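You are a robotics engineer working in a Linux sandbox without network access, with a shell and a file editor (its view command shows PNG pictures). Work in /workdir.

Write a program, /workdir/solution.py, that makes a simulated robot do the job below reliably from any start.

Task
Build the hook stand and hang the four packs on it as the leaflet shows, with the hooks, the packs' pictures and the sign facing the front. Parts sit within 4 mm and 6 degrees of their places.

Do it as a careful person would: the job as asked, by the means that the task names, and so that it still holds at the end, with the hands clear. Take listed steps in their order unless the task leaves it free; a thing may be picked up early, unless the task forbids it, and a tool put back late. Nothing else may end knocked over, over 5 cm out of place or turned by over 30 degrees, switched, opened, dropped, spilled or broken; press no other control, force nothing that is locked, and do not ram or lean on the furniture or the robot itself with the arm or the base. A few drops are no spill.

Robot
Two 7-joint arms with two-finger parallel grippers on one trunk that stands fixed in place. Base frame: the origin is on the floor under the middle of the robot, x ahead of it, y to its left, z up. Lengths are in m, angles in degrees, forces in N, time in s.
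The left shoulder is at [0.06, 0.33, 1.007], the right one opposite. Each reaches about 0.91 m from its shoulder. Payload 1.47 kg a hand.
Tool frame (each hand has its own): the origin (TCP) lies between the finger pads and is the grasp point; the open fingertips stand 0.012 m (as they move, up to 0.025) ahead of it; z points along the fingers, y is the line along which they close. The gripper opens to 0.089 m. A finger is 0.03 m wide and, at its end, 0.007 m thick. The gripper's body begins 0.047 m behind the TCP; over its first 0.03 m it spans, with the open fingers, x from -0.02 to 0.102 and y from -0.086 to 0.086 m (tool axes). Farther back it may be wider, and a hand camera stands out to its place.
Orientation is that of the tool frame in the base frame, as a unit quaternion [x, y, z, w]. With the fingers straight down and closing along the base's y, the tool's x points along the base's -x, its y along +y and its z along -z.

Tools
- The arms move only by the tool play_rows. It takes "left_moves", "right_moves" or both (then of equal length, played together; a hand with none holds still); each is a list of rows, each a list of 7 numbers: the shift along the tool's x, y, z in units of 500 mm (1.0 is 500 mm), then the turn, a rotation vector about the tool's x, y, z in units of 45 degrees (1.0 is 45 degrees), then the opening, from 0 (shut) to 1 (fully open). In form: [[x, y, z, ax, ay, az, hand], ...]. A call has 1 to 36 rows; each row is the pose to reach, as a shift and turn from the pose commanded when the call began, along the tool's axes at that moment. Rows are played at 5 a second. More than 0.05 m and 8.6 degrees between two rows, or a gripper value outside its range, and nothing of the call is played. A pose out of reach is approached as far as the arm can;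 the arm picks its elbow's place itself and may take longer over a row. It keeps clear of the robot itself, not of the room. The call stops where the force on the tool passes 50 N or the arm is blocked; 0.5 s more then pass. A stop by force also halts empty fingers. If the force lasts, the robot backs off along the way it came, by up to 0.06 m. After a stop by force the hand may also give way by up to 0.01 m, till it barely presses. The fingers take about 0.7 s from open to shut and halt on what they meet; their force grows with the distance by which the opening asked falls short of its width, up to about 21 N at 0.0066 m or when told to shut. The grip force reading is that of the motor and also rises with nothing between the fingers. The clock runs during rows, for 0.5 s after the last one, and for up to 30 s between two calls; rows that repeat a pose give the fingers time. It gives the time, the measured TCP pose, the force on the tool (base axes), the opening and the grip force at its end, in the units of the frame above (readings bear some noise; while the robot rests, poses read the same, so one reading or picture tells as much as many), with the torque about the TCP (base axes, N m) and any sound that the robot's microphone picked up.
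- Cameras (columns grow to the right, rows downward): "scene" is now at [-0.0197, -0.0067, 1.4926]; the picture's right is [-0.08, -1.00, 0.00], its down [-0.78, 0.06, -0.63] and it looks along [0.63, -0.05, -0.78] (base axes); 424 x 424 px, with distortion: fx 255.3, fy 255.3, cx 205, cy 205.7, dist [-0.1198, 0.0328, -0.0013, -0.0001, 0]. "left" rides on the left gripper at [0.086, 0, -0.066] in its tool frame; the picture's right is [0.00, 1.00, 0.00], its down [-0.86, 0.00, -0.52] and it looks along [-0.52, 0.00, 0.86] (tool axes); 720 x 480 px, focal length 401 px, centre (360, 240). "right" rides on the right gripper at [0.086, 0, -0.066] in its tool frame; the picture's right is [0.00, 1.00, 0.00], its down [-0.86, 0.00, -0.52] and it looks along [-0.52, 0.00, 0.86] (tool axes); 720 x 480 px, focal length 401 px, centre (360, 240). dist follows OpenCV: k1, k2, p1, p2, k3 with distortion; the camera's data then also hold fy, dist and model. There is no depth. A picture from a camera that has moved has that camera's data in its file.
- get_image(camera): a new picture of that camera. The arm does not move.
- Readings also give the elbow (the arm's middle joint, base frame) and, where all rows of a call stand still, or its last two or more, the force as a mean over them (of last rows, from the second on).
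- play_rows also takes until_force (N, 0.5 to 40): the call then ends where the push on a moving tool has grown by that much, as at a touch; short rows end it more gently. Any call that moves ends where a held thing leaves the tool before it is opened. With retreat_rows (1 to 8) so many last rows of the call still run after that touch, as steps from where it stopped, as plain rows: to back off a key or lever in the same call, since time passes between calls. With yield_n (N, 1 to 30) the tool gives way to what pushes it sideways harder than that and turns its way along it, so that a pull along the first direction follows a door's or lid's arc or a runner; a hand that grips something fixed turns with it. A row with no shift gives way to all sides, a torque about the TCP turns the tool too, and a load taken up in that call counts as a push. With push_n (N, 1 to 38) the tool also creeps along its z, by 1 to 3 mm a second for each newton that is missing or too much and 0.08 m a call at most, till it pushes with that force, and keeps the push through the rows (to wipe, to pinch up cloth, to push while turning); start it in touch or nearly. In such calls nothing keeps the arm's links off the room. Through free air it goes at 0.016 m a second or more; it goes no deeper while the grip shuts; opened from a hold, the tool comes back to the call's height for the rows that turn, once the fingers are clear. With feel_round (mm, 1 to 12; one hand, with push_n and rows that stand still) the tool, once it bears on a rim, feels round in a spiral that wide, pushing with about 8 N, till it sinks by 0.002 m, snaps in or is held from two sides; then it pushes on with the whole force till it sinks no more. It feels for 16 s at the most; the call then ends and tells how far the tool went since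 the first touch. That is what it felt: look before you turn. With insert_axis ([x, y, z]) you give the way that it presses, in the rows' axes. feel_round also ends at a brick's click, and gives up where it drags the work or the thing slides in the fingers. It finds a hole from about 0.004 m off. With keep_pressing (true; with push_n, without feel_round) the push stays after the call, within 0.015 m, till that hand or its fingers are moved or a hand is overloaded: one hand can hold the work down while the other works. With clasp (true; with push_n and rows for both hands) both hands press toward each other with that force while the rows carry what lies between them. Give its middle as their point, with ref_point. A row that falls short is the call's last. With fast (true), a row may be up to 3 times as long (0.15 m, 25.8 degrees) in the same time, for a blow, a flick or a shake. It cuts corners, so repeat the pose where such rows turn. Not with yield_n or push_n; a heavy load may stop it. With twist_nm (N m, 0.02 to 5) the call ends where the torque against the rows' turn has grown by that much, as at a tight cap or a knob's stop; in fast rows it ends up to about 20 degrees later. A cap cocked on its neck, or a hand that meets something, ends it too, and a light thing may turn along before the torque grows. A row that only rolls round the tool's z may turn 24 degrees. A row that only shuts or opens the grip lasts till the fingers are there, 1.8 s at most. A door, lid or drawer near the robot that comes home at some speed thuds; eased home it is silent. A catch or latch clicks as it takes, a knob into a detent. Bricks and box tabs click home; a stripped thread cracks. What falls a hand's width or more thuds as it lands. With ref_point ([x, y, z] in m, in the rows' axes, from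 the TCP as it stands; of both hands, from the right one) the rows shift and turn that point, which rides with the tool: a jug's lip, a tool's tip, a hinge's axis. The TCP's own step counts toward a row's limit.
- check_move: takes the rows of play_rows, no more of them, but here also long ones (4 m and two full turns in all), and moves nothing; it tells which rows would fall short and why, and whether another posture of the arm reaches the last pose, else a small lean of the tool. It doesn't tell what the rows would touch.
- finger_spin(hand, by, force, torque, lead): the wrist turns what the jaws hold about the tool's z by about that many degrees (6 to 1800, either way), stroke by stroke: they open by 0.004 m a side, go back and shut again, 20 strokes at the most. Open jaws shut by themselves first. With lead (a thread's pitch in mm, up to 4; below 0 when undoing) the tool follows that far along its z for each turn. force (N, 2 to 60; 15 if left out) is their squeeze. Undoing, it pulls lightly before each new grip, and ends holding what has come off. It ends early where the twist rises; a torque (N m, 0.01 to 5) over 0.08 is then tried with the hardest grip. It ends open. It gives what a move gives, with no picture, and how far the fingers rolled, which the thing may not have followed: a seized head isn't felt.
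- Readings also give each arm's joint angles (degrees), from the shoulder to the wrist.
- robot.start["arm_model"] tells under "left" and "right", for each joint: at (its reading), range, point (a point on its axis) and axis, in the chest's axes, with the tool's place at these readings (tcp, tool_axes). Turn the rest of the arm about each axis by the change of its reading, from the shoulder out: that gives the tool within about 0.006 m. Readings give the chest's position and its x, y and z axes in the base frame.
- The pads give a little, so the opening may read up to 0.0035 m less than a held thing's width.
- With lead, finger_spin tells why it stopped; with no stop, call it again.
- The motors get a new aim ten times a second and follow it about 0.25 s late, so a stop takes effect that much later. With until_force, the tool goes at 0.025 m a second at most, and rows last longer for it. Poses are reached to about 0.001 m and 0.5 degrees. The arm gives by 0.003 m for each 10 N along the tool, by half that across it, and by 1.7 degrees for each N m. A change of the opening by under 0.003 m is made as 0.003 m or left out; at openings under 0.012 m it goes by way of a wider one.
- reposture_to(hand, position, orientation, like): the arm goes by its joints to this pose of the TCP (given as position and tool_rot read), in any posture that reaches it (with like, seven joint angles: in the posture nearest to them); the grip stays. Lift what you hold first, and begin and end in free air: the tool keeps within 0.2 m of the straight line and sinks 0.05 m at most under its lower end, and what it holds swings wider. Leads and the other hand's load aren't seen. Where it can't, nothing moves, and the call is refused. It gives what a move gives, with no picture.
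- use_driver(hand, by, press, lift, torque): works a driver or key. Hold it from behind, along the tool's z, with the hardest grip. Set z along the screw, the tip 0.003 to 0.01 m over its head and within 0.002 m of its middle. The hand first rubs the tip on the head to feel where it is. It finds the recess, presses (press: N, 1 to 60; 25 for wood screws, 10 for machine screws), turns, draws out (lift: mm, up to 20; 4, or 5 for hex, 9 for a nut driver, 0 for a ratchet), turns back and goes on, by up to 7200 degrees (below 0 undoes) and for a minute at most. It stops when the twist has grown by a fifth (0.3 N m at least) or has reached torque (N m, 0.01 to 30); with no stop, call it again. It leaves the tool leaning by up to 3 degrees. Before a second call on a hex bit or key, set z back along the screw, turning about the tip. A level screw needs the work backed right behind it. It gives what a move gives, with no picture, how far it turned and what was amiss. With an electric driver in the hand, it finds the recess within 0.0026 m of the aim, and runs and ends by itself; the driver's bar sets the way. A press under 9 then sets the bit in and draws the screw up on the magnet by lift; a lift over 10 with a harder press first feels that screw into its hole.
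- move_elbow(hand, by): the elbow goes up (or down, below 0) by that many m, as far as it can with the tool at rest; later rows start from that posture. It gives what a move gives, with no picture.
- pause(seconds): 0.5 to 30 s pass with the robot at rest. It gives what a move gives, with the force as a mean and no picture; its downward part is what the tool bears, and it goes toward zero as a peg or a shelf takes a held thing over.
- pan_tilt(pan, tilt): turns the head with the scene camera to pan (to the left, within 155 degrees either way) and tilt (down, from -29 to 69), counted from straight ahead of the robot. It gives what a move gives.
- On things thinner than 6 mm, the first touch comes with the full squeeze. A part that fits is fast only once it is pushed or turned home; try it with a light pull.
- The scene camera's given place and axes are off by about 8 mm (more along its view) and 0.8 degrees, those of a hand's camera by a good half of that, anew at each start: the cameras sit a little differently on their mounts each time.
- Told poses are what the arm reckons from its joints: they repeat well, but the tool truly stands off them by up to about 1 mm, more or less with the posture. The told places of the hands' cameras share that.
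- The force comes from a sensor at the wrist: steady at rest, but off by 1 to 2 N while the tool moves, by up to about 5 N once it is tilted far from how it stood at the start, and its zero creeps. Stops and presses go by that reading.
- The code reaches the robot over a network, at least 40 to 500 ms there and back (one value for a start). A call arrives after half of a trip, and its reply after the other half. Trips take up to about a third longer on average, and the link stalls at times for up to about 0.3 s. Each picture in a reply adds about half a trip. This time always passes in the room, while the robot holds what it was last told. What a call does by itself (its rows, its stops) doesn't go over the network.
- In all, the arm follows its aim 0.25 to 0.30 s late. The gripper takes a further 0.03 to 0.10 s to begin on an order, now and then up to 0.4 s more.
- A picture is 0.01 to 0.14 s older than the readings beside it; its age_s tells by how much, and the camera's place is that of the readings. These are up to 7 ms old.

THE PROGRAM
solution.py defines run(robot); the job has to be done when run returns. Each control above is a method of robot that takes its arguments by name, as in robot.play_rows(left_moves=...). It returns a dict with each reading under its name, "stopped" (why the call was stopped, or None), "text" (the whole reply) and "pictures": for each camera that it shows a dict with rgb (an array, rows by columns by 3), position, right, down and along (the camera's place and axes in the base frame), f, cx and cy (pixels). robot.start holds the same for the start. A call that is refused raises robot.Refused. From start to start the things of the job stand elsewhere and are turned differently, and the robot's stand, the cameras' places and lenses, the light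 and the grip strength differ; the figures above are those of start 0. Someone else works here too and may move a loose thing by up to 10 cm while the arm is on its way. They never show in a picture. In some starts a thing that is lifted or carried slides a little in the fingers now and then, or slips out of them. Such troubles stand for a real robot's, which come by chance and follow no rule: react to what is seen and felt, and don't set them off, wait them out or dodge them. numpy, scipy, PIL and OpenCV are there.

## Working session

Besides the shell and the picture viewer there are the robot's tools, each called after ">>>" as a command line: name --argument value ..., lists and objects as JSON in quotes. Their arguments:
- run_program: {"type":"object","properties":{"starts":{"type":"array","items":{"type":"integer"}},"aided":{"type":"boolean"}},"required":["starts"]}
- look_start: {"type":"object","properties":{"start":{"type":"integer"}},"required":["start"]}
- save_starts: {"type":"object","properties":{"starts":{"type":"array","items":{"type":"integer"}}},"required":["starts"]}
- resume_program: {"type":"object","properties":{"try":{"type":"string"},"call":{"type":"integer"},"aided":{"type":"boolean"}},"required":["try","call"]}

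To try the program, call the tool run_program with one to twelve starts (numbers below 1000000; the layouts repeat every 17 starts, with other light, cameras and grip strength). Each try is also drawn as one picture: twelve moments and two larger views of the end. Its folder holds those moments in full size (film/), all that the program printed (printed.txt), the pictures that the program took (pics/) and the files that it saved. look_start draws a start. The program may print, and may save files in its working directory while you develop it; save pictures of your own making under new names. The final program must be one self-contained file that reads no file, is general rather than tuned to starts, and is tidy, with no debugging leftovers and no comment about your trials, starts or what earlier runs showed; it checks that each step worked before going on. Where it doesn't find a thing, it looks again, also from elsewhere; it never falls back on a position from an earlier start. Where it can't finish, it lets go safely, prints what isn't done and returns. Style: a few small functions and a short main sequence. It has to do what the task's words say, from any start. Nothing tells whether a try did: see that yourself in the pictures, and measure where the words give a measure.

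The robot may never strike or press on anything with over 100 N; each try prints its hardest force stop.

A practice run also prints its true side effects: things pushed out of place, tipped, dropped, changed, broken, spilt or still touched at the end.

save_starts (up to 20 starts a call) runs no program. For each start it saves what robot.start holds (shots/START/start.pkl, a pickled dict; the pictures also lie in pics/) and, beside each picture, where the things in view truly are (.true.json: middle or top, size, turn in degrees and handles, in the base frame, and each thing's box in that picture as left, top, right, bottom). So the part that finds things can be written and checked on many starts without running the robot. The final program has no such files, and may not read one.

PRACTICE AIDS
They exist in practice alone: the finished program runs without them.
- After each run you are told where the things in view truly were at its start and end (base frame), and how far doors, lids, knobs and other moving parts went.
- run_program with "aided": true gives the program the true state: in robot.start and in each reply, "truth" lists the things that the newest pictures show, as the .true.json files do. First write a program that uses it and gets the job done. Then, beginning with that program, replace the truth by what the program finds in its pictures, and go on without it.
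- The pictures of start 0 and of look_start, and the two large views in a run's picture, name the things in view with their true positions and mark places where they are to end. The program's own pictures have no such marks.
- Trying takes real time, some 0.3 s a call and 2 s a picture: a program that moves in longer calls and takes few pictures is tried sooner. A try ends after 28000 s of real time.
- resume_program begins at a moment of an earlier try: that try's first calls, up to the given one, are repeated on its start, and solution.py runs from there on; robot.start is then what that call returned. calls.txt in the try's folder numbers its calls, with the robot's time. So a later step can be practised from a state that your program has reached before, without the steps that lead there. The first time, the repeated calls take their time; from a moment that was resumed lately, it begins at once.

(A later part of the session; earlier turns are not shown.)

```bash
cd /workdir && ls && wc -l src/*.py dev/* && cat src/1_shapes.py
```

```text
dev
pics
runs
shots
solution.py
src
start0
tmp
   283 src/1_shapes.py
   226 src/2_vision.py
   142 src/3_arm.py
   192 src/4_bench.py
   136 src/5_survey.py
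   206 src/6_skills.py
   179 src/7_stand.py
     9 dev/crop.py
    39 dev/dims.py
    67 dev/dry.py
     7 dev/dry.sh
    80 dev/exp1.py
    76 dev/exp1b.py
    12 dev/exp2.py
    11 dev/layouts.py
    36 dev/lib0.py
    63 dev/lib1.py
   124 dev/measure.py
     1 dev/mk.sh
     6 dev/mont.py
    18 dev/off.py
    20 dev/ortho.py
    12 dev/ov.py
    12 dev/packs.py
     1 dev/res.sh
    18 dev/slides.py
     4 dev/sub.py
    18 dev/t_col.py
    19 dev/t_feas.py
    53 dev/t_survey.py
     2 dev/tl.sh
   119 dev/wrap.py
     2 dev/x.sh
  2193 total
"""Builds the hook stand and hangs the four packs in the leaflet's order.

Every thing has a box model. Its pose is found by fitting the model's edges to the hand cameras'
pictures, and the same models keep the arms clear of the table, the shelf and the other things.
Poses are 4x4 matrices in metres; models are written in millimetres, with their front toward -y.
"""
from collections import namedtuple
from contextlib import suppress
from functools import cached_property, lru_cache
from itertools import islice, permutations, product
from operator import itemgetter

import cv2
import numpy as np
from numpy.linalg import inv, norm
from scipy.spatial import cKDTree
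from scipy.spatial.transform import Rotation

MM = 0.001
TABLE = 0.74
OPEN = 0.0888
# Ranges of hue, saturation and value, with the table taken as a grey of value 1.
COLOURS = dict(pale=(-35, 325, 0, 0.25, 0.3, 9), dark=(-35, 325, 0, 0.6, 0, 0.75), red=(-35, 14, 0.3, 1, 0.2, 9),
               wood=(16, 42, 0.28, 1, 0.2, 9), yellow=(35, 85, 0.3, 1, 0.3, 9), green=(100, 170, 0.28, 1, 0.2, 9),
               teal=(175, 225, 0.3, 1, 0.2, 9), purple=(235, 310, 0.28, 1, 0.2, 9))
PACKS = ('red', 'yellow', 'green', 'purple')

# tool: the tool's pose in the part's frame. entry: the same before the jaws shut and set the part square.
Grasp = namedtuple('Grasp', 'tool entry width cost')


class Trouble(Exception):
    """A step did not work."""


# ---------------------------------------------------------------- geometry

def pose(rotation=np.eye(3), place=(0, 0, 0)):
    result = np.eye(4)
    result[:3, :3], result[:3, 3] = rotation, place
    return result


def shift(x=0.0, y=0.0, z=0.0):
    return pose(place=(x, y, z))


def turn(axis, degrees):
    return pose(cv2.Rodrigues(np.radians(degrees) * np.eye(3)['xyz'.index(axis)])[0])


def apply(frame, points):
    return points @ frame[:3, :3].T + frame[:3, 3]


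def rotvec(rotation):
    return Rotation.from_matrix(rotation[:3, :3]).as_rotvec()


def apart(a, b):
    """The distance (m) and the angle (degrees) between two poses."""
    return norm(a[:3, 3] - b[:3, 3]), np.degrees(norm(rotvec(a[:3, :3].T @ b[:3, :3])))


def box_distance(boxes, points):
    """For each point, how far it is outside the nearest box (below 0 inside)."""
    low, high = boxes.T[..., None]
    along = np.ascontiguousarray(points.T)[:, None]
    return np.maximum(low - along, along - high).max(0).min(0)


def hidden(boxes, points, eye):
    """Which points the boxes hide from the eye."""
    length = norm(points - eye, axis=1)
    rays = np.ascontiguousarray((points - eye).T) / length + 1e-12
    a, b = (boxes.T - eye[:, None])[..., None] / rays[:, None]
    enter, leave = np.minimum(a, b).max(0), np.maximum(a, b).min(0)
    return (np.minimum(leave, length) - np.maximum(enter, 0) > 0.2 * MM).any(0)


# ---------------------------------------------------------------- models

def as_boxes(rows):
    return np.array(rows, float).reshape(-1, 3, 2) * MM


def tube(x, y, outer, inner, low, high):
    return [(x - outer, x - inner, y - outer, y + outer, low, high),
            (x + inner, x + outer, y - outer, y + outer, low, high),
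            (x - inner, x + inner, y - outer, y - inner, low, high),
            (x - inner, x + inner, y + inner, y + outer, low, high)]


def outline(*corners):
    return [(a, b, 0) for a, b in zip(corners, corners[1:] + corners[:1])]


def patch(colour, xs, ys, zs, normal=(0, 0, 0)):
    return [(*point, *normal, list(COLOURS).index(colour)) for point in product(xs, ys, zs)]


def line_samples(a, b, radius=0.0):
    """Rows of point, direction and (for the side of a round rod) signed radius."""
    count = int(np.clip(norm(b - a) / (2 * MM), 1, 30))
    points = np.linspace(a, b, count + 2)[1:-1]
    return np.c_[points, np.tile([*(b - a) / norm(b - a), radius], (count, 1))]


def box_edges(boxes):
    """Samples of the edges of a union of boxes, without its flat seams."""
    for box, axis, ends in product(boxes, range(3), product((0, 1), repeat=2)):
        across = [(axis + 1) % 3, (axis + 2) % 3]
        a, b = box[:, 0].copy(), box[:, 1].copy()
        a[across] = b[across] = box[across, ends]
        rows = line_samples(a, b)
        filled = sum(box_distance(boxes, rows[:, :3] + np.array(side) @ np.eye(3)[across]) < 0
                     for side in product((-0.3 * MM, 0.3 * MM), repeat=2))
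        yield rows[filled % 2 == 1]


def box_skin(box, spacing):
    axes = [np.linspace(low, high, int((high - low) / spacing) + 2) for low, high in box]
    points = np.stack(np.meshgrid(*axes), -1).reshape(-1, 3)
    return points[box_distance(box[None], points) > -1e-6]


def fingertip(width):
    """How far the fingertips stand ahead of the TCP; they swing on links of 55 mm."""
    return np.sqrt(0.055 ** 2 - (width / 2 - 0.009) ** 2) - 0.030


@lru_cache(maxsize=None)
def hand_boxes(width):
    """The fingers, the gripper's body and, last, the camera, in the tool frame."""
    inner, tip = width / 2 / MM, fingertip(width) / MM
    finger = [(-15, 15, inner, inner + 7, tip - 10, tip),
              (-15, 15, inner, inner + 12.5, tip - 40, tip - 10),
              (-15, 15, inner, inner + 25, tip - 52, tip - 40),
              (-15, 15, min(inner, 38), min(inner + 50, 87), -90, tip - 52)]
    mirrored = [(x0, x1, -y1, -y0, z0, z1) for x0, x1, y0, y1, z0, z1 in finger]
    return as_boxes([*finger, *mirrored, (-29, 29, -54, 54, -90, -47), (-38, 38, -54, 54, -190, -90),
                     (-60, -33, -20, 20, -123, -80), (35, 85, -8, 8, -128, -85), (72, 112, -17, 17, -100, -61)])


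def grasps_round(skin, point, axis, width, past, cost=0):
    """Grasps that close along the axis at the point, from all directions in which the hand clears the skin."""
    closing = {'x': turn('z', 90), 'y': np.eye(4), 'z': turn('x', 90)}[axis]
    back = shift(z=past * MM - fingertip(width * MM))
    for angle, flip in product(range(0, 360, 10), (0, 180)):
        tool = shift(*np.array(point) * MM) @ closing @ turn('y', angle) @ turn('z', flip)
        if box_distance(hand_boxes(width * MM), apply(inv(tool @ back), skin)).min() > -0.5 * MM:
            for lean in (0, 8, -8, 16, -16):
                yield Grasp(tool @ back, tool @ turn('x', lean) @ back, width * MM, cost + 0.1 * abs(lean))


class Shape:
    """boxes: its body. bulk: more of it, with no edges to fit. lines: printed or round edges.

    spots: points of known colour, each seen from the side of its normal; the first leads searches.
    grips: (point between the pads, closing axis, width, how far the fingertips pass that point, cost).
    rests: the ways in which it can lie on the table, as turns about y and then x, the proper one first.
    twins: how many turns about its z leave it the same. squeeze: how far under its width the jaws are sent.
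    """

    def __init__(self, boxes=(), bulk=(), lines=(), spots=(), grips=(), rests=((0, 0),), twins=1, spacing=5,
                 squeeze=OPEN, hangs=False):
        self.squeeze, self.hangs = squeeze, hangs
        self.boxes = as_boxes([*boxes, *bulk])
        self.opaque = as_boxes(boxes)
        drawn = [line_samples(np.array(a) * MM, np.array(b) * MM, r * MM) for a, b, r in lines]
        self.edges = np.vstack([*box_edges(self.opaque), *drawn])
        self.spots = np.array(spots, float).reshape(-1, 7) * ([MM] * 3 + [1] * 4)
        self.skin = np.vstack([box_skin(box, spacing * MM) for box in self.boxes] or [self.edges[:, :3]])
        self.middle = (self.skin.min(0) + self.skin.max(0)) / 2
        self.size = norm(np.ptp(self.skin, axis=0))
        turns = [turn('x', x) @ turn('y', y) for y, x in rests]
        self.rests = [shift(z=TABLE - apply(turned, self.skin)[:, 2].min()) @ turned for turned in turns]
        self.grasps = [grasp for grip in grips for grasp in grasps_round(self.skin, *grip)]
        self.twins = [turn('z', 360 * k / twins) for k in range(twins)]


def low_grips(point, axis, width):
    """Grips for a thing that has fallen over, where the table keeps slanted fingers from going far."""
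    return [(point, axis, width, past, 1.5 - past / 10) for past in (8, 3, -2, -7)]


def pack_shape(colour):
    hole = [(5 * np.cos(a), 0, 85 + 5 * np.sin(a)) for a in np.radians(range(0, 360, 20))]
    return Shape([(-20, 20, -12, 12, 0, 70), (-20, 20, -1, 1, 70, 97)], lines=outline(*hole),
                 spots=patch(colour, [0, -13, 13], [0], [73]) + patch(colour, [-13, 13], [0], [88])
                 + patch(colour, [-20], [0], [15, 45], (-1, 0, 0))
                 + patch(colour, [20], [0], [15, 45], (1, 0, 0))
                 + patch(colour, [-15, 15], [-12], [5, 21, 50], (0, -1, 0))
                 + patch('pale', [-13, 13], [12], [28, 45, 62], (0, 1, 0)),
                 grips=[((0, 0, 72), 'x', 40, 14), *low_grips((0, 0, 55), 'x', 40), *low_grips((0, 0, 55), 'y', 24),
                        ((0, 0, 72), 'y', 24, 14, 2)],
                 rests=[(0, 0), (0, 90), (0, -90), (90, 0), (-90, 0)], squeeze=0.003, hangs=True)


def on_leaflet(right, up):
    """A point of the leaning sheet, from its middle."""
    return right, 0.47 * up - 20, 274 + 0.883 * up


def leaflet_frame(left, right, low, high):
    return outline(*(on_leaflet(*at) for at in ((left, low), (right, low), (right, high), (left, high))))


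SEATS = (-99, -33, 33, 99)
RIBS = (21, -21, 45, -45, 87, -87, 111, -111)
ROD = np.array([(0, -7.5, -16), (0, -68, -10.7)])
BASE = Shape([(-155, 155, -64.8, 64.8, 0, 7.4), (-60, 60, -64.8, -61, 7.4, 12.5),
              *tube(-135, 30, 12.2, 9.5, 7.4, 50), *tube(135, 30, 12.2, 9.5, 7.4, 50)],
             lines=outline((-60, -55, 7.6), (60, -55, 7.6), (60, -27, 7.6), (-60, -27, 7.6)),
             spots=patch('yellow', [0, -30, 30, -55, 55], [-31], [8])
             + patch('teal', [-140, -85, 85, 140], [-50, 0, 50], [8]) + patch('teal', [-40, 0, 40], [35], [8]),
             grips=[((x, 30, 40), axis, 25, 12) for x in (135, -135) for axis in 'xy'])
BOARD = Shape([(-100, 100, -100, 100, 0, 11.7), (-95, 95, -19, -11, 11.7, 50),
               *tube(-45, 60, 17, 9.8, 11.7, 37), *tube(45, 60, 17, 9.8, 11.7, 37)],
              spots=patch('wood', [0, -48, 48, -92, 92], [-88, -50, 20], [12]) + patch('wood', [-85, 0, 85], [88], [12]))
POST = Shape([(-7.8, 7.8, -7.8, 7.8, 0, 159.5), (-4.8, 4.8, -4.8, 4.8, 159.5, 202)],
             spots=patch('pale', [0], [0], [196, 170, 140]), twins=4,
             grips=[grip for axis in 'xy' for grip in (((0, 0, 186), axis, 10, 18), *low_grips((0, 0, 135), axis, 15.6))],
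             rests=[(0, 0), (0, 90)])
BAR = Shape([(-125.5, 125.5, -4, 4, 1, 21), *tube(-135, 0, 9.5, 5.4, 0, 22), *tube(135, 0, 9.5, 5.4, 0, 22),
             *((x - 1.5, x + 1.5, -4, 4, 21, 25.4) for x in RIBS)],
            spots=patch('yellow', RIBS, [0], [23.5]) + patch('dark', [-135, -99, -66, 0, 66, 99, 135], [0], [16]),
            grips=[((x, 0, 13), 'y', 8, 8, abs(x) / 150) for x in (0, 66, -66, 105, -105)],
            rests=[(0, 0), (0, 90)], twins=2)
SIGN = Shape([(-125.4, 125.4, -2, 2, 8.3, 58), *tube(-135, 0, 9.6, 5.4, 0, 28), *tube(135, 0, 9.6, 5.4, 0, 28)],
             spots=patch('yellow', [135, -135], [7.5, -7.5], [26])
             + patch('yellow', [-118, -50, 0, 50, 118], [-1.7], [52], (0, -1, 0))
             + patch('pale', [-100, -50, 0, 50, 100], [1.7], [30], (0, 1, 0)),
             grips=[((x, 0, 42), 'y', 4, 18, abs(x) / 150) for x in (0, 55, -55, 100, -100)],
             rests=[(0, 0), (0, 90), (0, -90), (0, 104), (0, -104)])
HOOK = Shape([(-9, 9, -7.4, 7.4, 0, 2.8), (-9, 9, -7.4, -4.5, -20, 0), (-9, 9, 4.5, 7.4, -20, 0)],
             bulk=[(-2, 2, -28, -7.4, -18, -12), (-2, 2, -48, -28, -16, -10), (-2, 2, -68, -48, -14.5, -8.5)],
             lines=[(*ROD, 1.7), (*ROD, -1.7)], spots=patch('pale', [0], [0], [2.8]),
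             grips=[((0, 0, -4), 'y', 15, 7), *low_grips((0, 0, -6), 'y', 15), *low_grips((0, 0, -9), 'x', 18)],
             rests=[(0, 7), (90, 6), (-90, 6), (180, 11), (0, -90)])
LEAFLET = Shape(bulk=[(-320, 320, -130, 110, 115, 145), (-900, 900, 95, 110, 0, 700),
                      *((-215, 215, -105 + 18 * k, -65 + 18 * k, 140 + 33 * k, 175 + 33 * k) for k in range(8))],
                lines=leaflet_frame(-210, 210, -148.5, 148.5) + leaflet_frame(106, 199, -104, -65)
                + leaflet_frame(0, 102, -141, 119),
                spots=[row for at in product((152, 115, 190), (-98, -69)) for row in patch('dark', *zip(on_leaflet(*at)))]
                + [row for at in product((115, 190), (-122, -47)) for row in patch('pale', *zip(on_leaflet(*at)))],
                spacing=18)
PADS = Shape(lines=[line for y in (-44.4, 44.4)
                    for line in (((-11, y, 10), (11, y, 10), 0), ((-14, y, 7), (-14, y, -14), 0))])


class Part:
    """A thing of the job. Its pose is in the frame of the hand that holds it, of its support or of the robot."""

    def __init__(self, name, shape, where=None, holder=None):
        self.name, self.shape, self.pose, self.holder = name, shape, where, holder
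        self.support = self.grasp = None

    @property
    def frame(self):
        return self.holder.tool if self.holder else self.support.pose if self.support else np.eye(4)

    @property
    def world(self):
        return self.frame @ self.pose

    @property
    def middle(self):
        return apply(self.world, self.shape.middle)

    @property
    def freed(self):
        """Its pose once it is taken off what bears it."""
        return self.world @ shift(0, -0.06, 0.006) if self.support and self.shape.hangs else shift(z=0.05) @ self.world

    def settle(self, where, support=None):
        self.holder, self.support = None, support
        self.pose = inv(self.frame) @ where

    def misfit(self, where):
        """How far its middle is from where it would be at that pose (m), and how far it is turned (degrees)."""
        return (norm(self.middle - apply(where, self.shape.middle)),
                min(apart(self.world, where @ twin)[1] for twin in self.shape.twins))
```

```bash
cd /workdir && cat src/2_vision.py src/3_arm.py
```

```text
# ---------------------------------------------------------------- seeing

# How far a fit expects a pose to be off: shifts (m), then turns (rad), in the axes that carry it.
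ON_TABLE = (0.01, 0.01, 0.0003, 0.001, 0.001, 0.1)
SEATED = (0.001, 0.001, 0.0004, 0.01, 0.01, 0.02)
FALLEN = (0.005, 0.005, 0.002, 0.05, 0.05, 0.1)
IN_HAND = (0.001, 0.0002, 0.002, 0.004, 0.04, 0.004)
FIXED = (1e-6,) * 6
MOUNTED = (0.006,) * 3 + (0.012,) * 3
SWAYING = (0.001,) * 3 + (0.003,) * 3


def camera_pose(picture):
    axes = np.array([picture['right'], picture['down'], picture['along']]).T
    return pose(Rotation.from_matrix(axes).as_matrix(), picture['position'])


class View:
    """One picture of a hand's camera, with the parts that may hide each other in it."""

    def __init__(self, arm, picture, parts):
        self.arm, self.parts, self.width = arm, parts, arm.width
        self.tool, self.mount = camera_pose(picture) @ inv(arm.told_mount), np.eye(4)
        self.focal, self.centre = picture['f'], np.array([picture['cx'], picture['cy']]) - 0.5
        self.image = cv2.GaussianBlur(np.float32(picture['rgb']), (0, 0), 0.7)

    @property
    def camera(self):
        return self.tool @ self.arm.mount @ self.mount

    @cached_property
    def colours(self):
        """For each of the COLOURS, which pixels may be of it."""
        hsv = cv2.cvtColor(self.image / self.arm.grey, cv2.COLOR_RGB2HSV)
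        hsv[..., 0] = (hsv[..., 0] + 35) % 360 - 35
        return np.array([cv2.inRange(hsv, ranges[::2], ranges[1::2]) > 0 for ranges in COLOURS.values()])

    @cached_property
    def edge_distance(self):
        """For eight directions, each pixel's distance to an edge that faces that way."""
        dx, dy = cv2.Sobel(self.image, -1, 1, 0), cv2.Sobel(self.image, -1, 0, 1)
        facing = np.arctan2(2 * (dx * dy).sum(2), (dx * dx - dy * dy).sum(2)) / 2
        edges = cv2.Canny(np.uint8(self.image), 14, 28, L2gradient=True) > 0
        return np.array([cv2.distanceTransform(np.uint8(~edges | (abs(np.sin(facing - k * np.pi / 8)) > 0.35)),
                                               cv2.DIST_L2, 3) for k in range(8)])

    def carrier(self, part):
        """From the frame that the part's pose is given in to the camera's."""
        return inv(self.arm.mount) if part.holder is self.arm else inv(self.camera) @ part.frame

    def pixels(self, points):
        return points[..., :2] / np.maximum(points[..., 2:], 1e-3) * self.focal + self.centre

    def lookup(self, points):
        """The rows and columns of points in the camera's frame, and which are in the picture."""
        exact = np.rint(self.pixels(points)).astype(int)
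        inside = np.clip(exact, 3, np.array(self.image.shape[1::-1]) - 4)
        return inside[..., 1], inside[..., 0], (inside == exact).all(-1)

    def visible(self, points, blockers):
        """Which points are in the picture and, if any blockers are given, not behind them or the fingers."""
        seen = self.lookup(points)[2]
        solids = [(part.shape.opaque, inv(self.carrier(part) @ part.pose))
                  for part in blockers if part.pose is not None]
        solids += [(hand_boxes(part.holder.width), inv(self.carrier(part)))
                   for part in blockers if part.holder not in (None, self.arm)]
        if blockers:
            solids.append((hand_boxes(self.width)[:9] + np.array([-0.5, 0.5]) * MM, self.arm.mount))
        for boxes, frame in solids:
            seen[seen] = ~hidden(boxes, apply(frame, points[seen]), frame[:3, 3])
        return seen

    def model_edges(self, part, blockers, every=1):
        """The part's edge points in sight, in the camera's frame, and their normals in the picture."""
        frame, edges = self.carrier(part) @ part.pose, part.shape.edges[::every]
        points = apply(frame, edges[:, :3])
        side = np.cross(points, edges[:, 3:6] @ frame[:3, :3].T)
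        length = norm(side, axis=1, keepdims=True) + 1e-12
        points = points + edges[:, 6:] * side / length
        seen = self.visible(points, blockers) & (length[:, 0] > 0.2 * norm(points, axis=1))
        return points[seen], side[seen, :2] / norm(side[seen, :2], axis=1, keepdims=True)

    def model_spots(self, part, blockers):
        frame, spots = self.carrier(part) @ part.pose, part.shape.spots
        points = apply(frame, spots[:, :3])
        toward = -(spots[:, 3:6] @ frame[:3, :3].T * points).sum(1) / norm(points, axis=1)
        seen = self.visible(points, [other for other in blockers if other is not part])
        seen &= (toward > 0.2) | ~spots[:, 3:6].any(1)
        return points[seen], spots[seen, 6].astype(int)

    def edge_offsets(self, points, normals, radius):
        """How many pixels along its normal each point is from an edge of the picture (nan: none)."""
        steps = np.arange(-radius - 1, radius + 1.1, 0.5)
        lines = self.pixels(points)[:, None] + normals[:, None] * steps[:, None]
        tangents = normals[:, None, ::-1] * (1, -1)
        a, b, c = (cv2.remap(self.image, np.float32(lines + tangents * k), None, cv2.INTER_CUBIC,
                             borderMode=cv2.BORDER_REPLICATE) for k in (-1.5, 0, 1.5))
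        profile = (a + b + c) / 3
        slope = norm(profile[:, 2:] - profile[:, :-2], axis=2)
        before, at, after = slope[:, :-2], slope[:, 1:-1], slope[:, 2:]
        peaks = (at > before) & (at >= after) & (at > 3.5) & (at > norm(c - a, axis=2)[:, 2:-2] / 2)
        offsets = steps[2:-2] + (after - before) / np.maximum(8 * at - 4 * (before + after), 1e-6)
        merit = peaks * np.minimum(at, 4 * radius) * np.exp(-(steps[2:-2] / radius) ** 2)
        return np.where(peaks.any(1), offsets[np.arange(len(points)), merit.argmax(1)], np.nan)


def edge_equations(part, view, radius):
    """The edges' offsets, and how they change as the part and as the camera shift and turn."""
    points, normals = view.model_edges(part, [] if part.shape is PADS else view.parts)
    offsets = view.edge_offsets(points, normals, radius) if len(points) else np.zeros(0)
    found = np.isfinite(offsets)
    points, normals, depth = points[found], normals[found], points[found, 2:]
    slope = np.c_[normals, -(normals * points[:, :2] / depth).sum(1)] * view.focal / depth
    carrier = view.carrier(part)
    lever = points - apply(carrier, pivot(part))
    by_part = np.c_[slope @ carrier[:3, :3], np.cross(lever, slope) @ carrier[:3, :3]]
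    return offsets[found], by_part, -np.c_[slope, np.cross(points, slope)]


def pivot(part):
    return np.array([0, 0, 0.01]) if part.holder else part.pose[:3, 3]


def nudge(step, about=np.zeros(3)):
    return shift(*(about + step[:3])) @ pose(cv2.Rodrigues(step[3:])[0]) @ shift(*-about)


def fit(slack, views, radii=(6, 4, 3, 2.5)):
    """Moves the keys of slack (parts, and arms or views for their cameras) till models and pictures agree."""
    slots = {key: slice(6 * k, 6 * k + 6) for k, key in enumerate(slack)}
    scale = np.concatenate(list(slack.values()))
    moved = np.zeros(len(scale))
    for radius in radii:
        blocks = []
        for part, view in product((key for key in slack if isinstance(key, Part)), views):
            if part.shape is PADS and part.holder is not view.arm:
                continue
            offsets, by_part, by_camera = edge_equations(part, view, radius)
            block = np.zeros((len(offsets), len(scale) + 1))
            block[:, slots[part]], block[:, -1] = by_part, offsets
            for owner in slots.keys() & {view, view.arm}:
                block[:, slots[owner]] = by_camera
            blocks.append(block)
        slopes, offsets = np.vstack(blocks)[:, :-1] * scale, np.vstack(blocks)[:, -1]
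        step = np.zeros(len(scale))
        for tolerance in radius * np.geomspace(1, 0.25, 6):
            weights = (1 + ((offsets - slopes @ step) / tolerance) ** 2) ** -2 / (radius / 2) ** 2
            step = np.linalg.solve(slopes.T * weights @ slopes + np.eye(len(scale)),
                                   slopes.T @ (weights * offsets) - moved)
        moved += step
        for key, slot in slots.items():
            if isinstance(key, Part):
                key.pose = nudge((step * scale)[slot], pivot(key)) @ key.pose
            else:
                key.mount = key.mount @ nudge((step * scale)[slot])


def agreement(part, views, share=0.0):
    """From 0 to 1, how well the pictures bear out the part's colours and at least that share of its edges."""
    edges, spots = [], []
    for view in views:
        points, normals = view.model_edges(part, view.parts)
        if len(points):
            edges.extend(abs(view.edge_offsets(points, normals, 2.5)) < np.maximum(1.3, 0.5 * MM * view.focal / points[:, 2]))
        points, colours = view.model_spots(part, view.parts)
        spots.extend(view.colours[(colours, *view.lookup(points)[:2])])
    return sum(edges) / max(len(edges), share * len(part.shape.edges), 25) * (sum(spots) + 2) / (len(spots) + 2)


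def best_fit(part, views, slack, starts, share=0.0):
    """Fits the part from each of the poses, the likeliest first, and keeps the best; gives its agreement."""
    best = 0, part.pose
    for part.pose in starts:
        fit({part: slack}, views, (8, 5, 3, 2.5))
        score = agreement(part, views, share)
        if score > best[0] + 0.02:
            best = score, part.pose
    part.pose = best[1]
    return best[0]


def lead_places(part, view, height, near, reach):
    """Places at that height where the part's leading spot may be, in tiles of 10 cm."""
    rows, columns = np.nonzero(view.colours[int(part.shape.spots[0, 6])])
    rays = np.c_[(np.c_[columns, rows] - view.centre) / view.focal, np.ones(len(rows))] @ view.camera[:3, :3].T
    rays = rays[rays[:, 2] < -0.05]
    places = view.camera[:2, 3] + rays[:, :2] * (height - view.camera[2, 3]) / rays[:, 2:]
    cells = np.unique(np.rint(places[(abs(places - near[:2]) < reach).all(1)] / 0.004) @ (1, 1j)) * 0.004
    places = np.c_[cells.real, cells.imag, np.full(len(cells), height)]
    tiles = np.rint((places[:, :2] - near[:2]) / 0.1) @ (1, 1j)
    return [places[tiles == tile] for tile in np.unique(tiles)]


def best_place(part, view, turned, places):
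    """Of the places for the leading spot, the one where the part, so turned, looks most likely."""
    part.pose = shift(*(places.mean(0) - apply(turned, part.shape.spots[0, :3]))) @ turned
    points, normals = view.model_edges(part, [part], 1 + len(part.shape.edges) // 150)
    spots, colours = view.model_spots(part, [])
    if len(points) < 20:
        return 0, part.pose
    moves = ((places - places.mean(0)) @ view.camera[:3, :3])[:, None]
    rows, columns, inside = view.lookup(spots + moves)
    colour = ((view.colours[colours, rows, columns] & inside).sum(1) + 1) / (len(spots) + 1)
    facing = np.rint(np.arctan2(normals[:, 1], normals[:, 0]) * 8 / np.pi).astype(int) % 8
    rows, columns, inside = view.lookup(points + moves)
    miss = view.edge_distance[facing, rows, columns] * points[:, 2] / view.focal
    score = colour * (inside * np.maximum(1 - miss / 0.008, 0)).mean(1)
    return score.max(), shift(*(places[score.argmax()] - places.mean(0))) @ part.pose


def search(part, views, rests, near, reach, swing=180):
    """Puts the part where it agrees best with the last picture, within reach of near; gives the agreement.

    rests are the ways in which it may lie; each is tried at all headings within swing degrees.
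    """
    shape, guesses = part.shape, []
    swing = min(swing, 180 if len(rests) > 1 else 180 / len(shape.twins))
    for rest in rests:
        step = np.clip(0.8 / norm(np.ptp(apply(rest, shape.edges[:, :3])[:, :2], axis=0)), 4, 12)
        for places in lead_places(part, views[-1], apply(rest, shape.spots[0, :3])[2], near, reach):
            guesses += [best_place(part, views[-1], turn('z', yaw) @ rest, places)
                        for yaw in np.arange(-swing, swing, step)]
    poses = [where for _, where in sorted(guesses, key=lambda guess: -guess[0])[:10]]
    return best_fit(part, views, ON_TABLE, poses + [where @ turn('z', 180) for where in poses[:2]], 0.33)


# ---------------------------------------------------------------- moving

STAND_OFF = 0.055
HOPELESS = 7


def aimed(place, yaw, pitch=0):
    """A tool pose. At yaw 0 the camera is on the robot's side; pitch swings the fingers away from it."""
    return shift(*place) @ turn('z', yaw) @ turn('y', 180 - pitch)


def between(start, end, step):
    """Poses on the straight way to end, about step apart."""
    length, angle = apart(start, end)
    move = inv(start) @ end
    shares = np.linspace(0, 1, min(int(max(length / step, angle / 6)) + 2, 37))[1:]
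    return [start @ nudge(share * np.r_[move[:3, 3], rotvec(move)]) for share in shares]


def play(goals, **options):
    """Takes each arm through its list of tool poses; tells whether nothing stopped them."""
    robot = next(iter(goals)).robot
    reply = robot.play_rows(**{f'{arm.side}_moves': arm.rows(poses) for arm, poses in goals.items()}, **options)
    for arm, poses in goals.items():
        arm.read(reply)
        length, angle = apart(arm.tool, poses[-1])
        arm.aim = arm.tool if reply['stopped'] or length > 0.002 or angle > 1 else poses[-1]
    return not reply['stopped']


class Arm:
    def __init__(self, robot, side):
        self.robot, self.side, self.opening = robot, side, OPEN
        self.outward = 1 if side == 'left' else -1
        self.rest = aimed((0.3, 0.55 * self.outward, 1.1), 180)
        start = self.read(robot.start)
        model, chest = start['arm_model'][side], pose(np.transpose(start['chest axes']), start['chest position'])
        self.first_joints, self.aim = np.radians(model['at']), self.tool
        self.first_tool = chest @ pose(Rotation.from_matrix(np.transpose(model['tool_axes'])).as_matrix(), model['tcp'])
        self.points, self.axes = apply(chest, np.array(model['point'])), model['axis'] @ chest[:3, :3].T
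        self.axes /= norm(self.axes, axis=1, keepdims=True)
        self.low, self.high = np.radians(model['range']).T + [[0.1], [-0.1]]
        self.low[3] = np.radians(30)
        self.told_mount = self.mount = inv(self.tool) @ camera_pose(start['pictures'][side])

    def read(self, reply):
        own = {key[len(self.side) + 1:]: value for key, value in reply.items() if key.startswith(self.side)}
        self.tool = pose(Rotation.from_quat(own['tool_rot']).as_matrix(), own['position'])
        self.joints, self.width = np.radians(own['joint angles']), own['grip_width']
        self.force, self.torque = np.array(own['wrist_force']), np.array(own['ft_torque'])
        return reply

    def is_at(self, goal):
        return np.less(apart(self.tool, goal), (0.005, 2)).all()

    def forward(self, joints):
        """The tool's pose, and a point and the axis of each joint."""
        rotation, place = np.eye(3), np.zeros(3)
        points, axes = np.empty((7, 3)), np.empty((7, 3))
        for k, angle in enumerate(joints - self.first_joints):
            points[k], axes[k] = rotation @ self.points[k] + place, rotation @ self.axes[k]
            rotation = rotation @ cv2.Rodrigues(self.axes[k] * angle)[0]
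            place = points[k] - rotation @ self.points[k]
        return pose(rotation, place) @ self.first_tool, points, axes

    def upright(self, goal):
        """Rough joint angles for a tool pose, with the elbow up."""
        joints = np.radians([0.0, 0, 0, 90, 0, 70, 0])
        wrists = np.array([apply(goal, np.array([0, 0, -0.25])), self.forward(joints)[1][4]]) - self.points[0]
        joints[0] = -np.diff(np.arctan2(wrists[:, 1], wrists[:, 0]))[0] * self.axes[0, 2]
        tool, _, axes = self.forward(joints)
        rest = inv(tool) @ goal
        joints[6] = np.arctan2(rest[1, 0] - rest[0, 1], rest[0, 0] + rest[1, 1]) * (axes[6] @ tool[:3, 2])
        return joints

    def solve(self, goal, joints=None):
        """Joint angles for a tool pose, away from their limits; None if it is out of reach."""
        if norm(apply(goal, np.array([0, 0, -0.25])) - self.points[0]) > 0.72:
            return None
        joints = self.upright(goal) if joints is None else joints
        for step in range(40):
            tool, points, axes = self.forward(joints)
            miss = np.r_[goal[:3, 3] - tool[:3, 3], 0.3 * cv2.Rodrigues(goal[:3, :3] @ tool[:3, :3].T)[0].ravel()]
            if step > 12 and norm(miss) < 0.3 * MM:
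                return joints
            slopes = np.c_[np.cross(axes, tool[:3, 3] - points), 0.3 * axes]
            pull = (np.clip(joints, self.low + 0.2, self.high - 0.2) - joints) * (np.arange(7) != 3)
            weights = 25.0 * (pull != 0)
            pull[2], weights[2] = -joints[2], 1
            weights *= 1e-3 if step < 12 else 1e-5
            damping = np.diag(weights + 1e-5 + 0.3 * miss @ miss)
            change = np.linalg.solve(slopes @ slopes.T + damping, slopes @ miss + weights * pull)
            joints = np.clip(joints + change, self.low, self.high)
        return None

    def strain(self, tools):
        """How awkward tool poses are: leaning, stretched out, or with the wrist rolled near its stop."""
        reach = tools[..., :3, 3] - 0.25 * tools[..., :3, 2] - self.points[0]
        rolled = -(tools[..., :2, 0] * reach[..., :2]).sum(-1) / norm(reach[..., :2], axis=-1)
        stretch = np.interp(norm(reach, axis=-1), (0.15, 0.3, 0.62, 0.68, 0.7, 0.72), (1, 0, 0, 0.3, 0.8, HOPELESS))
        return 2 * (1 + tools[..., 2, 2]) + stretch + 2 * np.maximum(rolled - 0.8, 0)

    def swing(self, joints, splits=3):
        """Goes to a posture by the joints, in shorter swings if the robot refuses the whole one."""
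        goal = self.forward(joints)[0]
        try:
            reply = self.read(self.robot.reposture_to(
                hand=self.side, position=goal[:3, 3].tolist(), like=np.degrees(joints).tolist(),
                orientation=Rotation.from_matrix(goal[:3, :3]).as_quat().tolist()))
        except self.robot.Refused as refusal:
            if not splits:
                raise Trouble(f'the {self.side} arm does not get there: {refusal}') from refusal
            for posture in ((self.joints + joints) / 2, joints):
                self.swing(posture, splits - 1)
            return
        self.aim = self.tool if reply['stopped'] else goal
        if reply['stopped']:
            raise Trouble(f'the {self.side} arm was {reply["stopped"]}')

    def rows(self, goals):
        moves = [inv(self.aim) @ goal for goal in goals]
        return np.array([[*move[:3, 3] / 0.5, *np.degrees(rotvec(move)) / 45, self.opening / OPEN]
                         for move in moves]).tolist()

    def slide(self, goal, step=0.015, **options):
        """Goes to a tool pose along a straight line; tells whether nothing stopped it."""
        return play({self: between(self.aim, goal, step)}, **options)

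    def back_off(self):
        self.slide(self.aim @ shift(z=-STAND_OFF))

    def grip(self, opening):
        self.opening = float(np.clip(opening, 0, OPEN))
        play({self: [self.aim] * 3})

    def look(self, parts):
        self.read(self.robot.pause(seconds=0.5))
        view = View(self, self.robot.get_image(camera=self.side)['pictures'][self.side], parts)
        self.tool = view.tool
        return view
```

```bash
cd /workdir && cat src/4_bench.py
```

```text
FOREARM = as_boxes([(-60, 360, -95, 95, -60, 60)])
WRIST = as_boxes([(-55, 55, -55, 55, -300, -190)])
LEVERS = np.array([0.7, 0.6, 0.5, 0.4, 0.3, 0.3, 0.2])
NOTHING = np.zeros((0, 3))
SPARE = 0.014
TIGHT = 0.0015

Plan = namedtuple('Plan', 'cost arm grasp seat twin')


def gap(boxes, frame, points=NOTHING):
    """How far the boxes, placed at frame, are from the points and the table, up to 5 cm."""
    local = apply(inv(frame), points)
    for axis in (2, 1, 0):
        local = local[(local[:, axis] > boxes[:, axis].min() - 0.05) & (local[:, axis] < boxes[:, axis].max() + 0.05)]
    lowest = (boxes * frame[2, :3, None]).min(2).sum(1).min() + frame[2, 3]
    return min(lowest - TABLE, box_distance(boxes, local).min(initial=0.05))


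def hand_fits(tools, width, points=NOTHING):
    """Whether the hand, shut or just open, can come along these tool poses to the last one, and leave it backward."""
    opened, last = hand_boxes(width + SPARE), tools[-1]
    return (last[2, 2] < 0.1 and gap(hand_boxes(width), last) > TIGHT
            and all(gap(opened, tool, points) > TIGHT for tool in (*tools[::-1], last @ shift(z=-STAND_OFF / 2)))
            and gap(opened, last @ shift(z=-STAND_OFF), points) > 0.008)


def can_work(arm, tools, width, points):
    """Whether the hand fits along these tool poses and the arm reaches them in one posture."""
    if not hand_fits(tools, width, points):
        return False
    joints = None
    for tool in (tools[-1] @ shift(z=-STAND_OFF), *tools):
        before, joints = joints, arm.solve(tool)
        if joints is None or (before is not None and abs(joints - before).max() > 0.8):
            return False
    return True


class Bench:
    """The arms and the things, and how an arm gets about among them."""

    def __init__(self, robot):
        self.arms = Arm(robot, 'left'), Arm(robot, 'right')
        self.leaflet, self.base, self.board = Part('leaflet', LEAFLET), Part('base', BASE), Part('board', BOARD)
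        self.bar, self.sign = Part('cross bar', BAR), Part('sign', SIGN)
        self.posts = [Part(f'post {k + 1}', POST) for k in range(2)]
        self.hooks = [Part(f'hook {k + 1}', HOOK) for k in range(4)]
        self.packs = [Part(f'{colour} pack', pack_shape(colour)) for colour in PACKS]
        self.todo = [*self.posts, self.bar, *self.hooks, *self.packs, self.sign]
        self.parts = [self.base, self.board, *self.todo, self.leaflet]

    def other(self, arm):
        return self.arms[arm is self.arms[0]]

    def load(self, arm):
        return [part for part in self.parts if part.holder is arm]

    def nearer(self, point):
        """The free arm that is nearer to the point."""
        return min(self.arms, key=lambda arm: norm(arm.points[0] - point) + 9 * len(self.load(arm)))

    def skins(self, *but):
        """Points on all things that are not in a hand."""
        return np.vstack([NOTHING] + [apply(part.world, part.shape.skin) for part in self.parts
                                      if part.pose is not None and not part.holder and part not in but])

    def solids(self, arm, joints):
        """The boxes of the arm, so posed, and of its load, each set with its frame."""
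        tool, places, axes = arm.forward(joints)
        along = axes[4] * arm.outward
        return [(hand_boxes(arm.width), tool), (WRIST, tool),
                (FOREARM, pose(np.c_[along, axes[5], np.cross(along, axes[5])], places[4])),
                *((part.shape.boxes, tool @ part.pose) for part in self.load(arm))]

    def obstacles(self, arm):
        """Points on all things and, with room to spare, round the other arm."""
        other = self.other(arm)
        return np.vstack([self.skins()] + [apply(frame, box_skin(box + (-0.04, 0.04), 0.025))
                                           for boxes, frame in self.solids(other, other.joints) for box in boxes])

    def room(self, arm, joints, points):
        return min(gap(boxes, frame, points) for boxes, frame in self.solids(arm, joints))

    def is_clear(self, arm, start, end, points):
        """Whether a swing keeps well off all things, or is nearer only while it leaves or nears a tighter end."""
        length = abs(end - start) @ LEVERS + 1e-6
        first, last = (self.room(arm, joints, points) - 0.003 for joints in (start, end))
        done = 0
        while done < length:
            room = self.room(arm, start + (end - start) * done / length, points)
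            if room < min(0.025, first + 0.05 * done, last + 0.05 * (length - done)):
                return False
            done += max(room, 0.008)
        return True

    def route(self, arm, joints):
        """Postures that lead to the given one. Ways grow up and back from both ends till two can be joined."""
        points, random = self.obstacles(arm), np.random.default_rng(0)
        outs, ins = [[arm.joints]], [[joints]]
        for count in range(300):
            if self.is_clear(arm, outs[-1][-1], ins[-1][-1], points):
                path = outs[-1] + ins[-1][::-1]
                for k in range(len(path) - 2, 0, -1):
                    if self.is_clear(arm, path[k - 1], path[k + 1], points):
                        del path[k]
                return path[1:]
            for ways in (outs, ins):
                way = ways[-1 if count < 4 else random.integers(len(ways))]
                step = shift(*random.normal((-0.01, 0, 0.05), min(0.004 * count, 0.05)))
                via = arm.solve(step @ arm.forward(way[-1])[0], way[-1])
                if via is not None and self.room(arm, via, points) > 0.015 and self.is_clear(arm, way[-1], via, points):
                    ways.append(way + [via])
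        raise Trouble(f'the {arm.side} arm has no clear way')

    def go(self, arm, goal):
        joints = arm.solve(goal)
        if joints is None:
            raise Trouble(f'the {arm.side} arm does not reach')
        if not arm.is_at(goal):
            for posture in self.route(arm, joints):
                arm.swing(posture)

    def park(self, arm):
        self.go(arm, arm.rest)

    def travel(self, arm, goal):
        """Takes the arm to a tool pose, after getting the other one out of its way if that is idle."""
        if not self.load(self.other(arm)):
            self.park(self.other(arm))
        self.go(arm, goal)

    def on_table(self, points, margin=0.03):
        """Which points are within the table, which stands in front of the leaflet."""
        local = apply(inv(self.leaflet.pose), points)
        return (abs(local[..., 0]) < 0.69 - margin) & (local[..., 1] > margin - 0.61)

    def plan(self, part, seats):
        """The handiest way to carry the part to one of the seats, which are all level alike; None if there is none."""
        start, points = part.world, self.skins(part)
        arms = [part.holder] if part.holder else self.arms
        grasps = [part.grasp._replace(tool=inv(part.pose))] if part.holder else [
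            grasp for grasp in part.shape.grasps
            if hand_fits([start @ grasp.entry], grasp.width) and hand_fits([seats[0].at(0) @ grasp.tool], grasp.width)]
        if not grasps:
            return None
        tools, entries, _, costs = map(np.array, zip(*grasps))
        goals = list(product(seats, part.shape.twins))
        picks, puts = start @ entries, np.array([seat.at(0) @ twin @ tools for seat, twin in goals])
        costs = costs + [[seat.cost] for seat, _ in goals] - 0.04 * (picks[..., :3, 0] * puts[..., :3, 0]).sum(-1)
        totals = np.array([costs + arm.strain(picks) * (not part.holder) + arm.strain(puts) for arm in arms])

        @lru_cache(maxsize=None)
        def can_pick(a, g):
            return part.holder or can_work(arms[a], [part.freed @ entries[g], picks[g]], grasps[g].width, points)

        for _ in range(4000):
            a, s, g = np.unravel_index(totals.argmin(), totals.shape)
            seat, twin = goals[s]
            if totals[a, s, g] > HOPELESS:
                break
            if not can_pick(a, g):
                totals[a, :, g] = np.inf
            elif can_work(arms[a], [seat.at(seat.hover) @ twin @ tools[g], puts[s, g]], grasps[g].width - 0.004, points):
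                return Plan(totals[a, s, g], arms[a], grasps[g], seat, twin)
            totals[a, s, g] = np.inf
        return None

    def inspect(self, arm, point, distance, suits=lambda sight: True):
        """A picture of the point from the handiest line of sight that suits; None if the camera gets to none."""
        points, options = self.obstacles(arm), []
        aim = apply(arm.mount, distance * np.array([0, -0.1, 1]))
        for yaw, pitch in product(range(0, 360, 20), (-20, 0, 20, 40)):
            tool = aimed(point, yaw, pitch) @ shift(*-aim)
            if suits((point - (tool @ arm.mount)[:3, 3]) / distance):
                options.append((arm.strain(tool) + 0.002 * apart(tool, arm.tool)[1], tool))
        for _, tool in sorted(options, key=lambda option: option[0]):
            joints = arm.solve(tool)
            if joints is not None and self.room(arm, joints, points) > 0.025:
                self.travel(arm, tool)
                return arm.look(self.parts)
        return None

    def look_about(self, arm, point, distance, steep=0.0):
        """Pictures of the point, each from another side."""
        sights = []
        while view := self.inspect(arm, point, distance, lambda sight: sight[2] < -steep and all(
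                norm(sight - before) > 0.6 for before in sights)):
            sights.append((point - view.camera[:3, 3]) / distance)
            yield view
```

```bash
cd /workdir && cat src/5_survey.py
```

```text
# ---------------------------------------------------------------- finding the things

SEEN, SURE = 0.45, 0.6
LOOKOUTS = (((0.40, 0.22, 1.12), 10, 0), ((0.50, 0.04, 1.05), 90, 0),
            ((0.64, 0.12, 1.05), 180, -25), ((0.55, 0.25, 1.05), -90, 0))


def look_round(bench, arm, aside=0.0):
    """Pictures from above all things, on the arm's side of the table."""
    views = []
    for (x, y, z), yaw, pitch in LOOKOUTS:
        bench.travel(arm, aimed((x, (y + aside) * arm.outward, z), yaw * arm.outward, pitch))
        views.append(arm.look(bench.parts))
    return views


def find_upright(part, views, together=True):
    """Searches the pictures for a thing that stands on the table, those with most of its colour first."""
    best = 0, None
    for view in sorted(views, key=lambda view: -view.colours[int(part.shape.spots[0, 6])].sum()):
        others = [other for other in views if together and other is not view]
        score = search(part, [*others, view], [shift(z=TABLE)], np.array([0.62, 0]), (0.35, 0.75))
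        best = max(best, (score, part.pose), key=lambda found: found[0])
        if score > SURE:
            break
    part.pose = best[1]
    return best[0] > SEEN


def survey(bench):
    """Finds all things, and how each camera sits on its hand."""
    views, slack = [], {}
    for arm in bench.arms:
        views += look_round(bench, arm)
        arm.grey = np.median(views[-2].image[:300], axis=(0, 1))
        own = {Part('pads', PADS, np.eye(4), arm): FIXED, arm: MOUNTED}
        fit(own, views[-4:], (35, 25, 12, 6, 3))
        slack.update(own)
    for part in (bench.base, bench.board, bench.sign, bench.bar, *bench.packs):
        if not find_upright(part, views, part is not bench.base):
            views += [view for arm in bench.arms for view in look_round(bench, arm, 0.2)]
            if not find_upright(part, views[-8:], False):
                raise Trouble(f'the {part.name} is not to be seen')
        slack[part] = ON_TABLE
        if part is bench.base:
            fit(slack, views, (16, 10, 6, 4, 3))
    fit(slack, views, (4, 3, 2.5))
    stock = [shift(x, 0.06, 0.012) for x in (0.045, -0.045)] \
        + [shift(x, -0.015, 0.05) @ turn('x', 2) for x in (0.072, 0.024, -0.024, -0.072)]
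    for part, place in zip(bench.posts + bench.hooks, stock):
        part.pose, part.support = place, bench.board


def find_leaflet(bench, arm):
    for y in (-0.1, 0.1, -0.3):
        bench.travel(arm, aimed((0.52, y, 1.08), 5, 40))
        view = arm.look(bench.parts)
        if search(bench.leaflet, [view], [shift(z=TABLE) @ turn('z', -90)], np.array([0.95, y]), (0.25, 0.4), 12) > 0.5:
            return view
        bench.leaflet.pose = None
    raise Trouble('the leaflet is not to be seen')


def read_leaflet(bench):
    """The packs from left to right, as the leaflet's view from above shows them."""
    arm, leaflet = bench.arms[1], bench.leaflet
    first = find_leaflet(bench, arm)
    marks = MM * np.array([[on_leaflet(152.5 + 0.3 * seat + right, up) for right in range(-7, 8) for up in range(-92, -81)]
                           for seat in SEATS])
    for distance in (0.3, 0.38):
        bench.travel(arm, aimed(apply(leaflet.pose, marks.mean((0, 1))), 5, 35) @ shift(*-apply(arm.mount, np.array([0, 0, distance]))))
        view = arm.look(bench.parts)
        fit({leaflet: ON_TABLE}, [first, view], (12, 8, 5, 3))
        rows, columns, _ = view.lookup(apply(view.carrier(leaflet) @ leaflet.pose, marks))
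        shares = np.array([view.colours[int(pack.shape.spots[0, 6]), rows, columns].mean(1) for pack in bench.packs])
        order = max(permutations(range(4)), key=lambda order: shares[order, range(4)].sum())
        if (shares[order, range(4)] > 0.05).sum() >= 3:
            return [bench.packs[k] for k in order]
    raise Trouble('the leaflet cannot be read')


def refit(part, views):
    """Brings the pose of a part at rest up to date; tells whether the pictures show it there."""
    before = part.pose
    for radii in ((6, 4, 3, 2.5), (16, 10, 6, 4, 3)) if views else ():
        fit({part: SEATED if part.support else ON_TABLE}, views, radii)
        if agreement(part, views) > SEEN:
            return True
        part.pose = before
    return False


def track(part, views):
    """Brings the pose of a held part, which may have slid down or turned, up to date; tells whether it is seen."""
    before, down = part.pose, -part.holder.tool[2, :3] * (1, 0, 1)
    slides = [nudge(np.r_[down * way, 0, np.radians(angle), 0], pivot(part)) @ before
              for way, angle in product((0, 0.003, 0.006, 0.009), (0, 3, -3, 6, -6, 10, -10))]
    seen = best_fit(part, views, IN_HAND, slides) > SEEN
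    part.pose = part.pose if seen else before
    return seen


def look_closely(bench, part, starts):
    """Whether two near pictures show the part about at one of the poses."""
    views = list(islice(bench.look_about(bench.nearer(part.middle), part.middle, 0.15 + 0.6 * part.shape.size), 2))
    slack = FALLEN if len(part.shape.rests) > 1 else ON_TABLE
    return bool(views) and best_fit(part, views, slack, starts, 0.25) > SEEN


def wide_views(bench, near):
    """Pictures of the table round a place and then of all of it, each with how far from there to search."""
    arm = bench.nearer(near)
    for view in islice(bench.look_about(arm, np.array([*near[:2], TABLE]), 0.42, 0.8), 2):
        yield view, 0.3
    for arm, aside in product((arm, bench.other(arm)), (0, 0.2)):
        yield from ((view, 1.0) for view in look_round(bench, arm, aside))


def locate(bench, part):
    """Finds the part again: where it was or just below, else nearby, else anywhere on the table."""
    before, near = (part.world, part.support), part.middle
    bench.nearer(near).grip(OPEN)
    height = apply(part.world, part.shape.skin)[:, 2].min() - TABLE
    if look_closely(bench, part, [shift(z=-fall) @ part.pose for fall in np.arange(0, np.clip(height, MM, 0.08), 0.003)]):
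        return
    part.settle(before[0])
    for view, reach in wide_views(bench, near):
        if search(part, [view], part.shape.rests, near, reach) > 0.35:
            sight = view.camera[:3, 3] - part.middle
            lifts = (0, 0.004, 0.008, 0.012) if len(part.shape.rests) > 1 else (0,)
            if look_closely(bench, part, [shift(*sight * lift / sight[2]) @ part.pose for lift in lifts]):
                return
    part.settle(*before)
    raise Trouble(f'the {part.name} is not to be seen')
```

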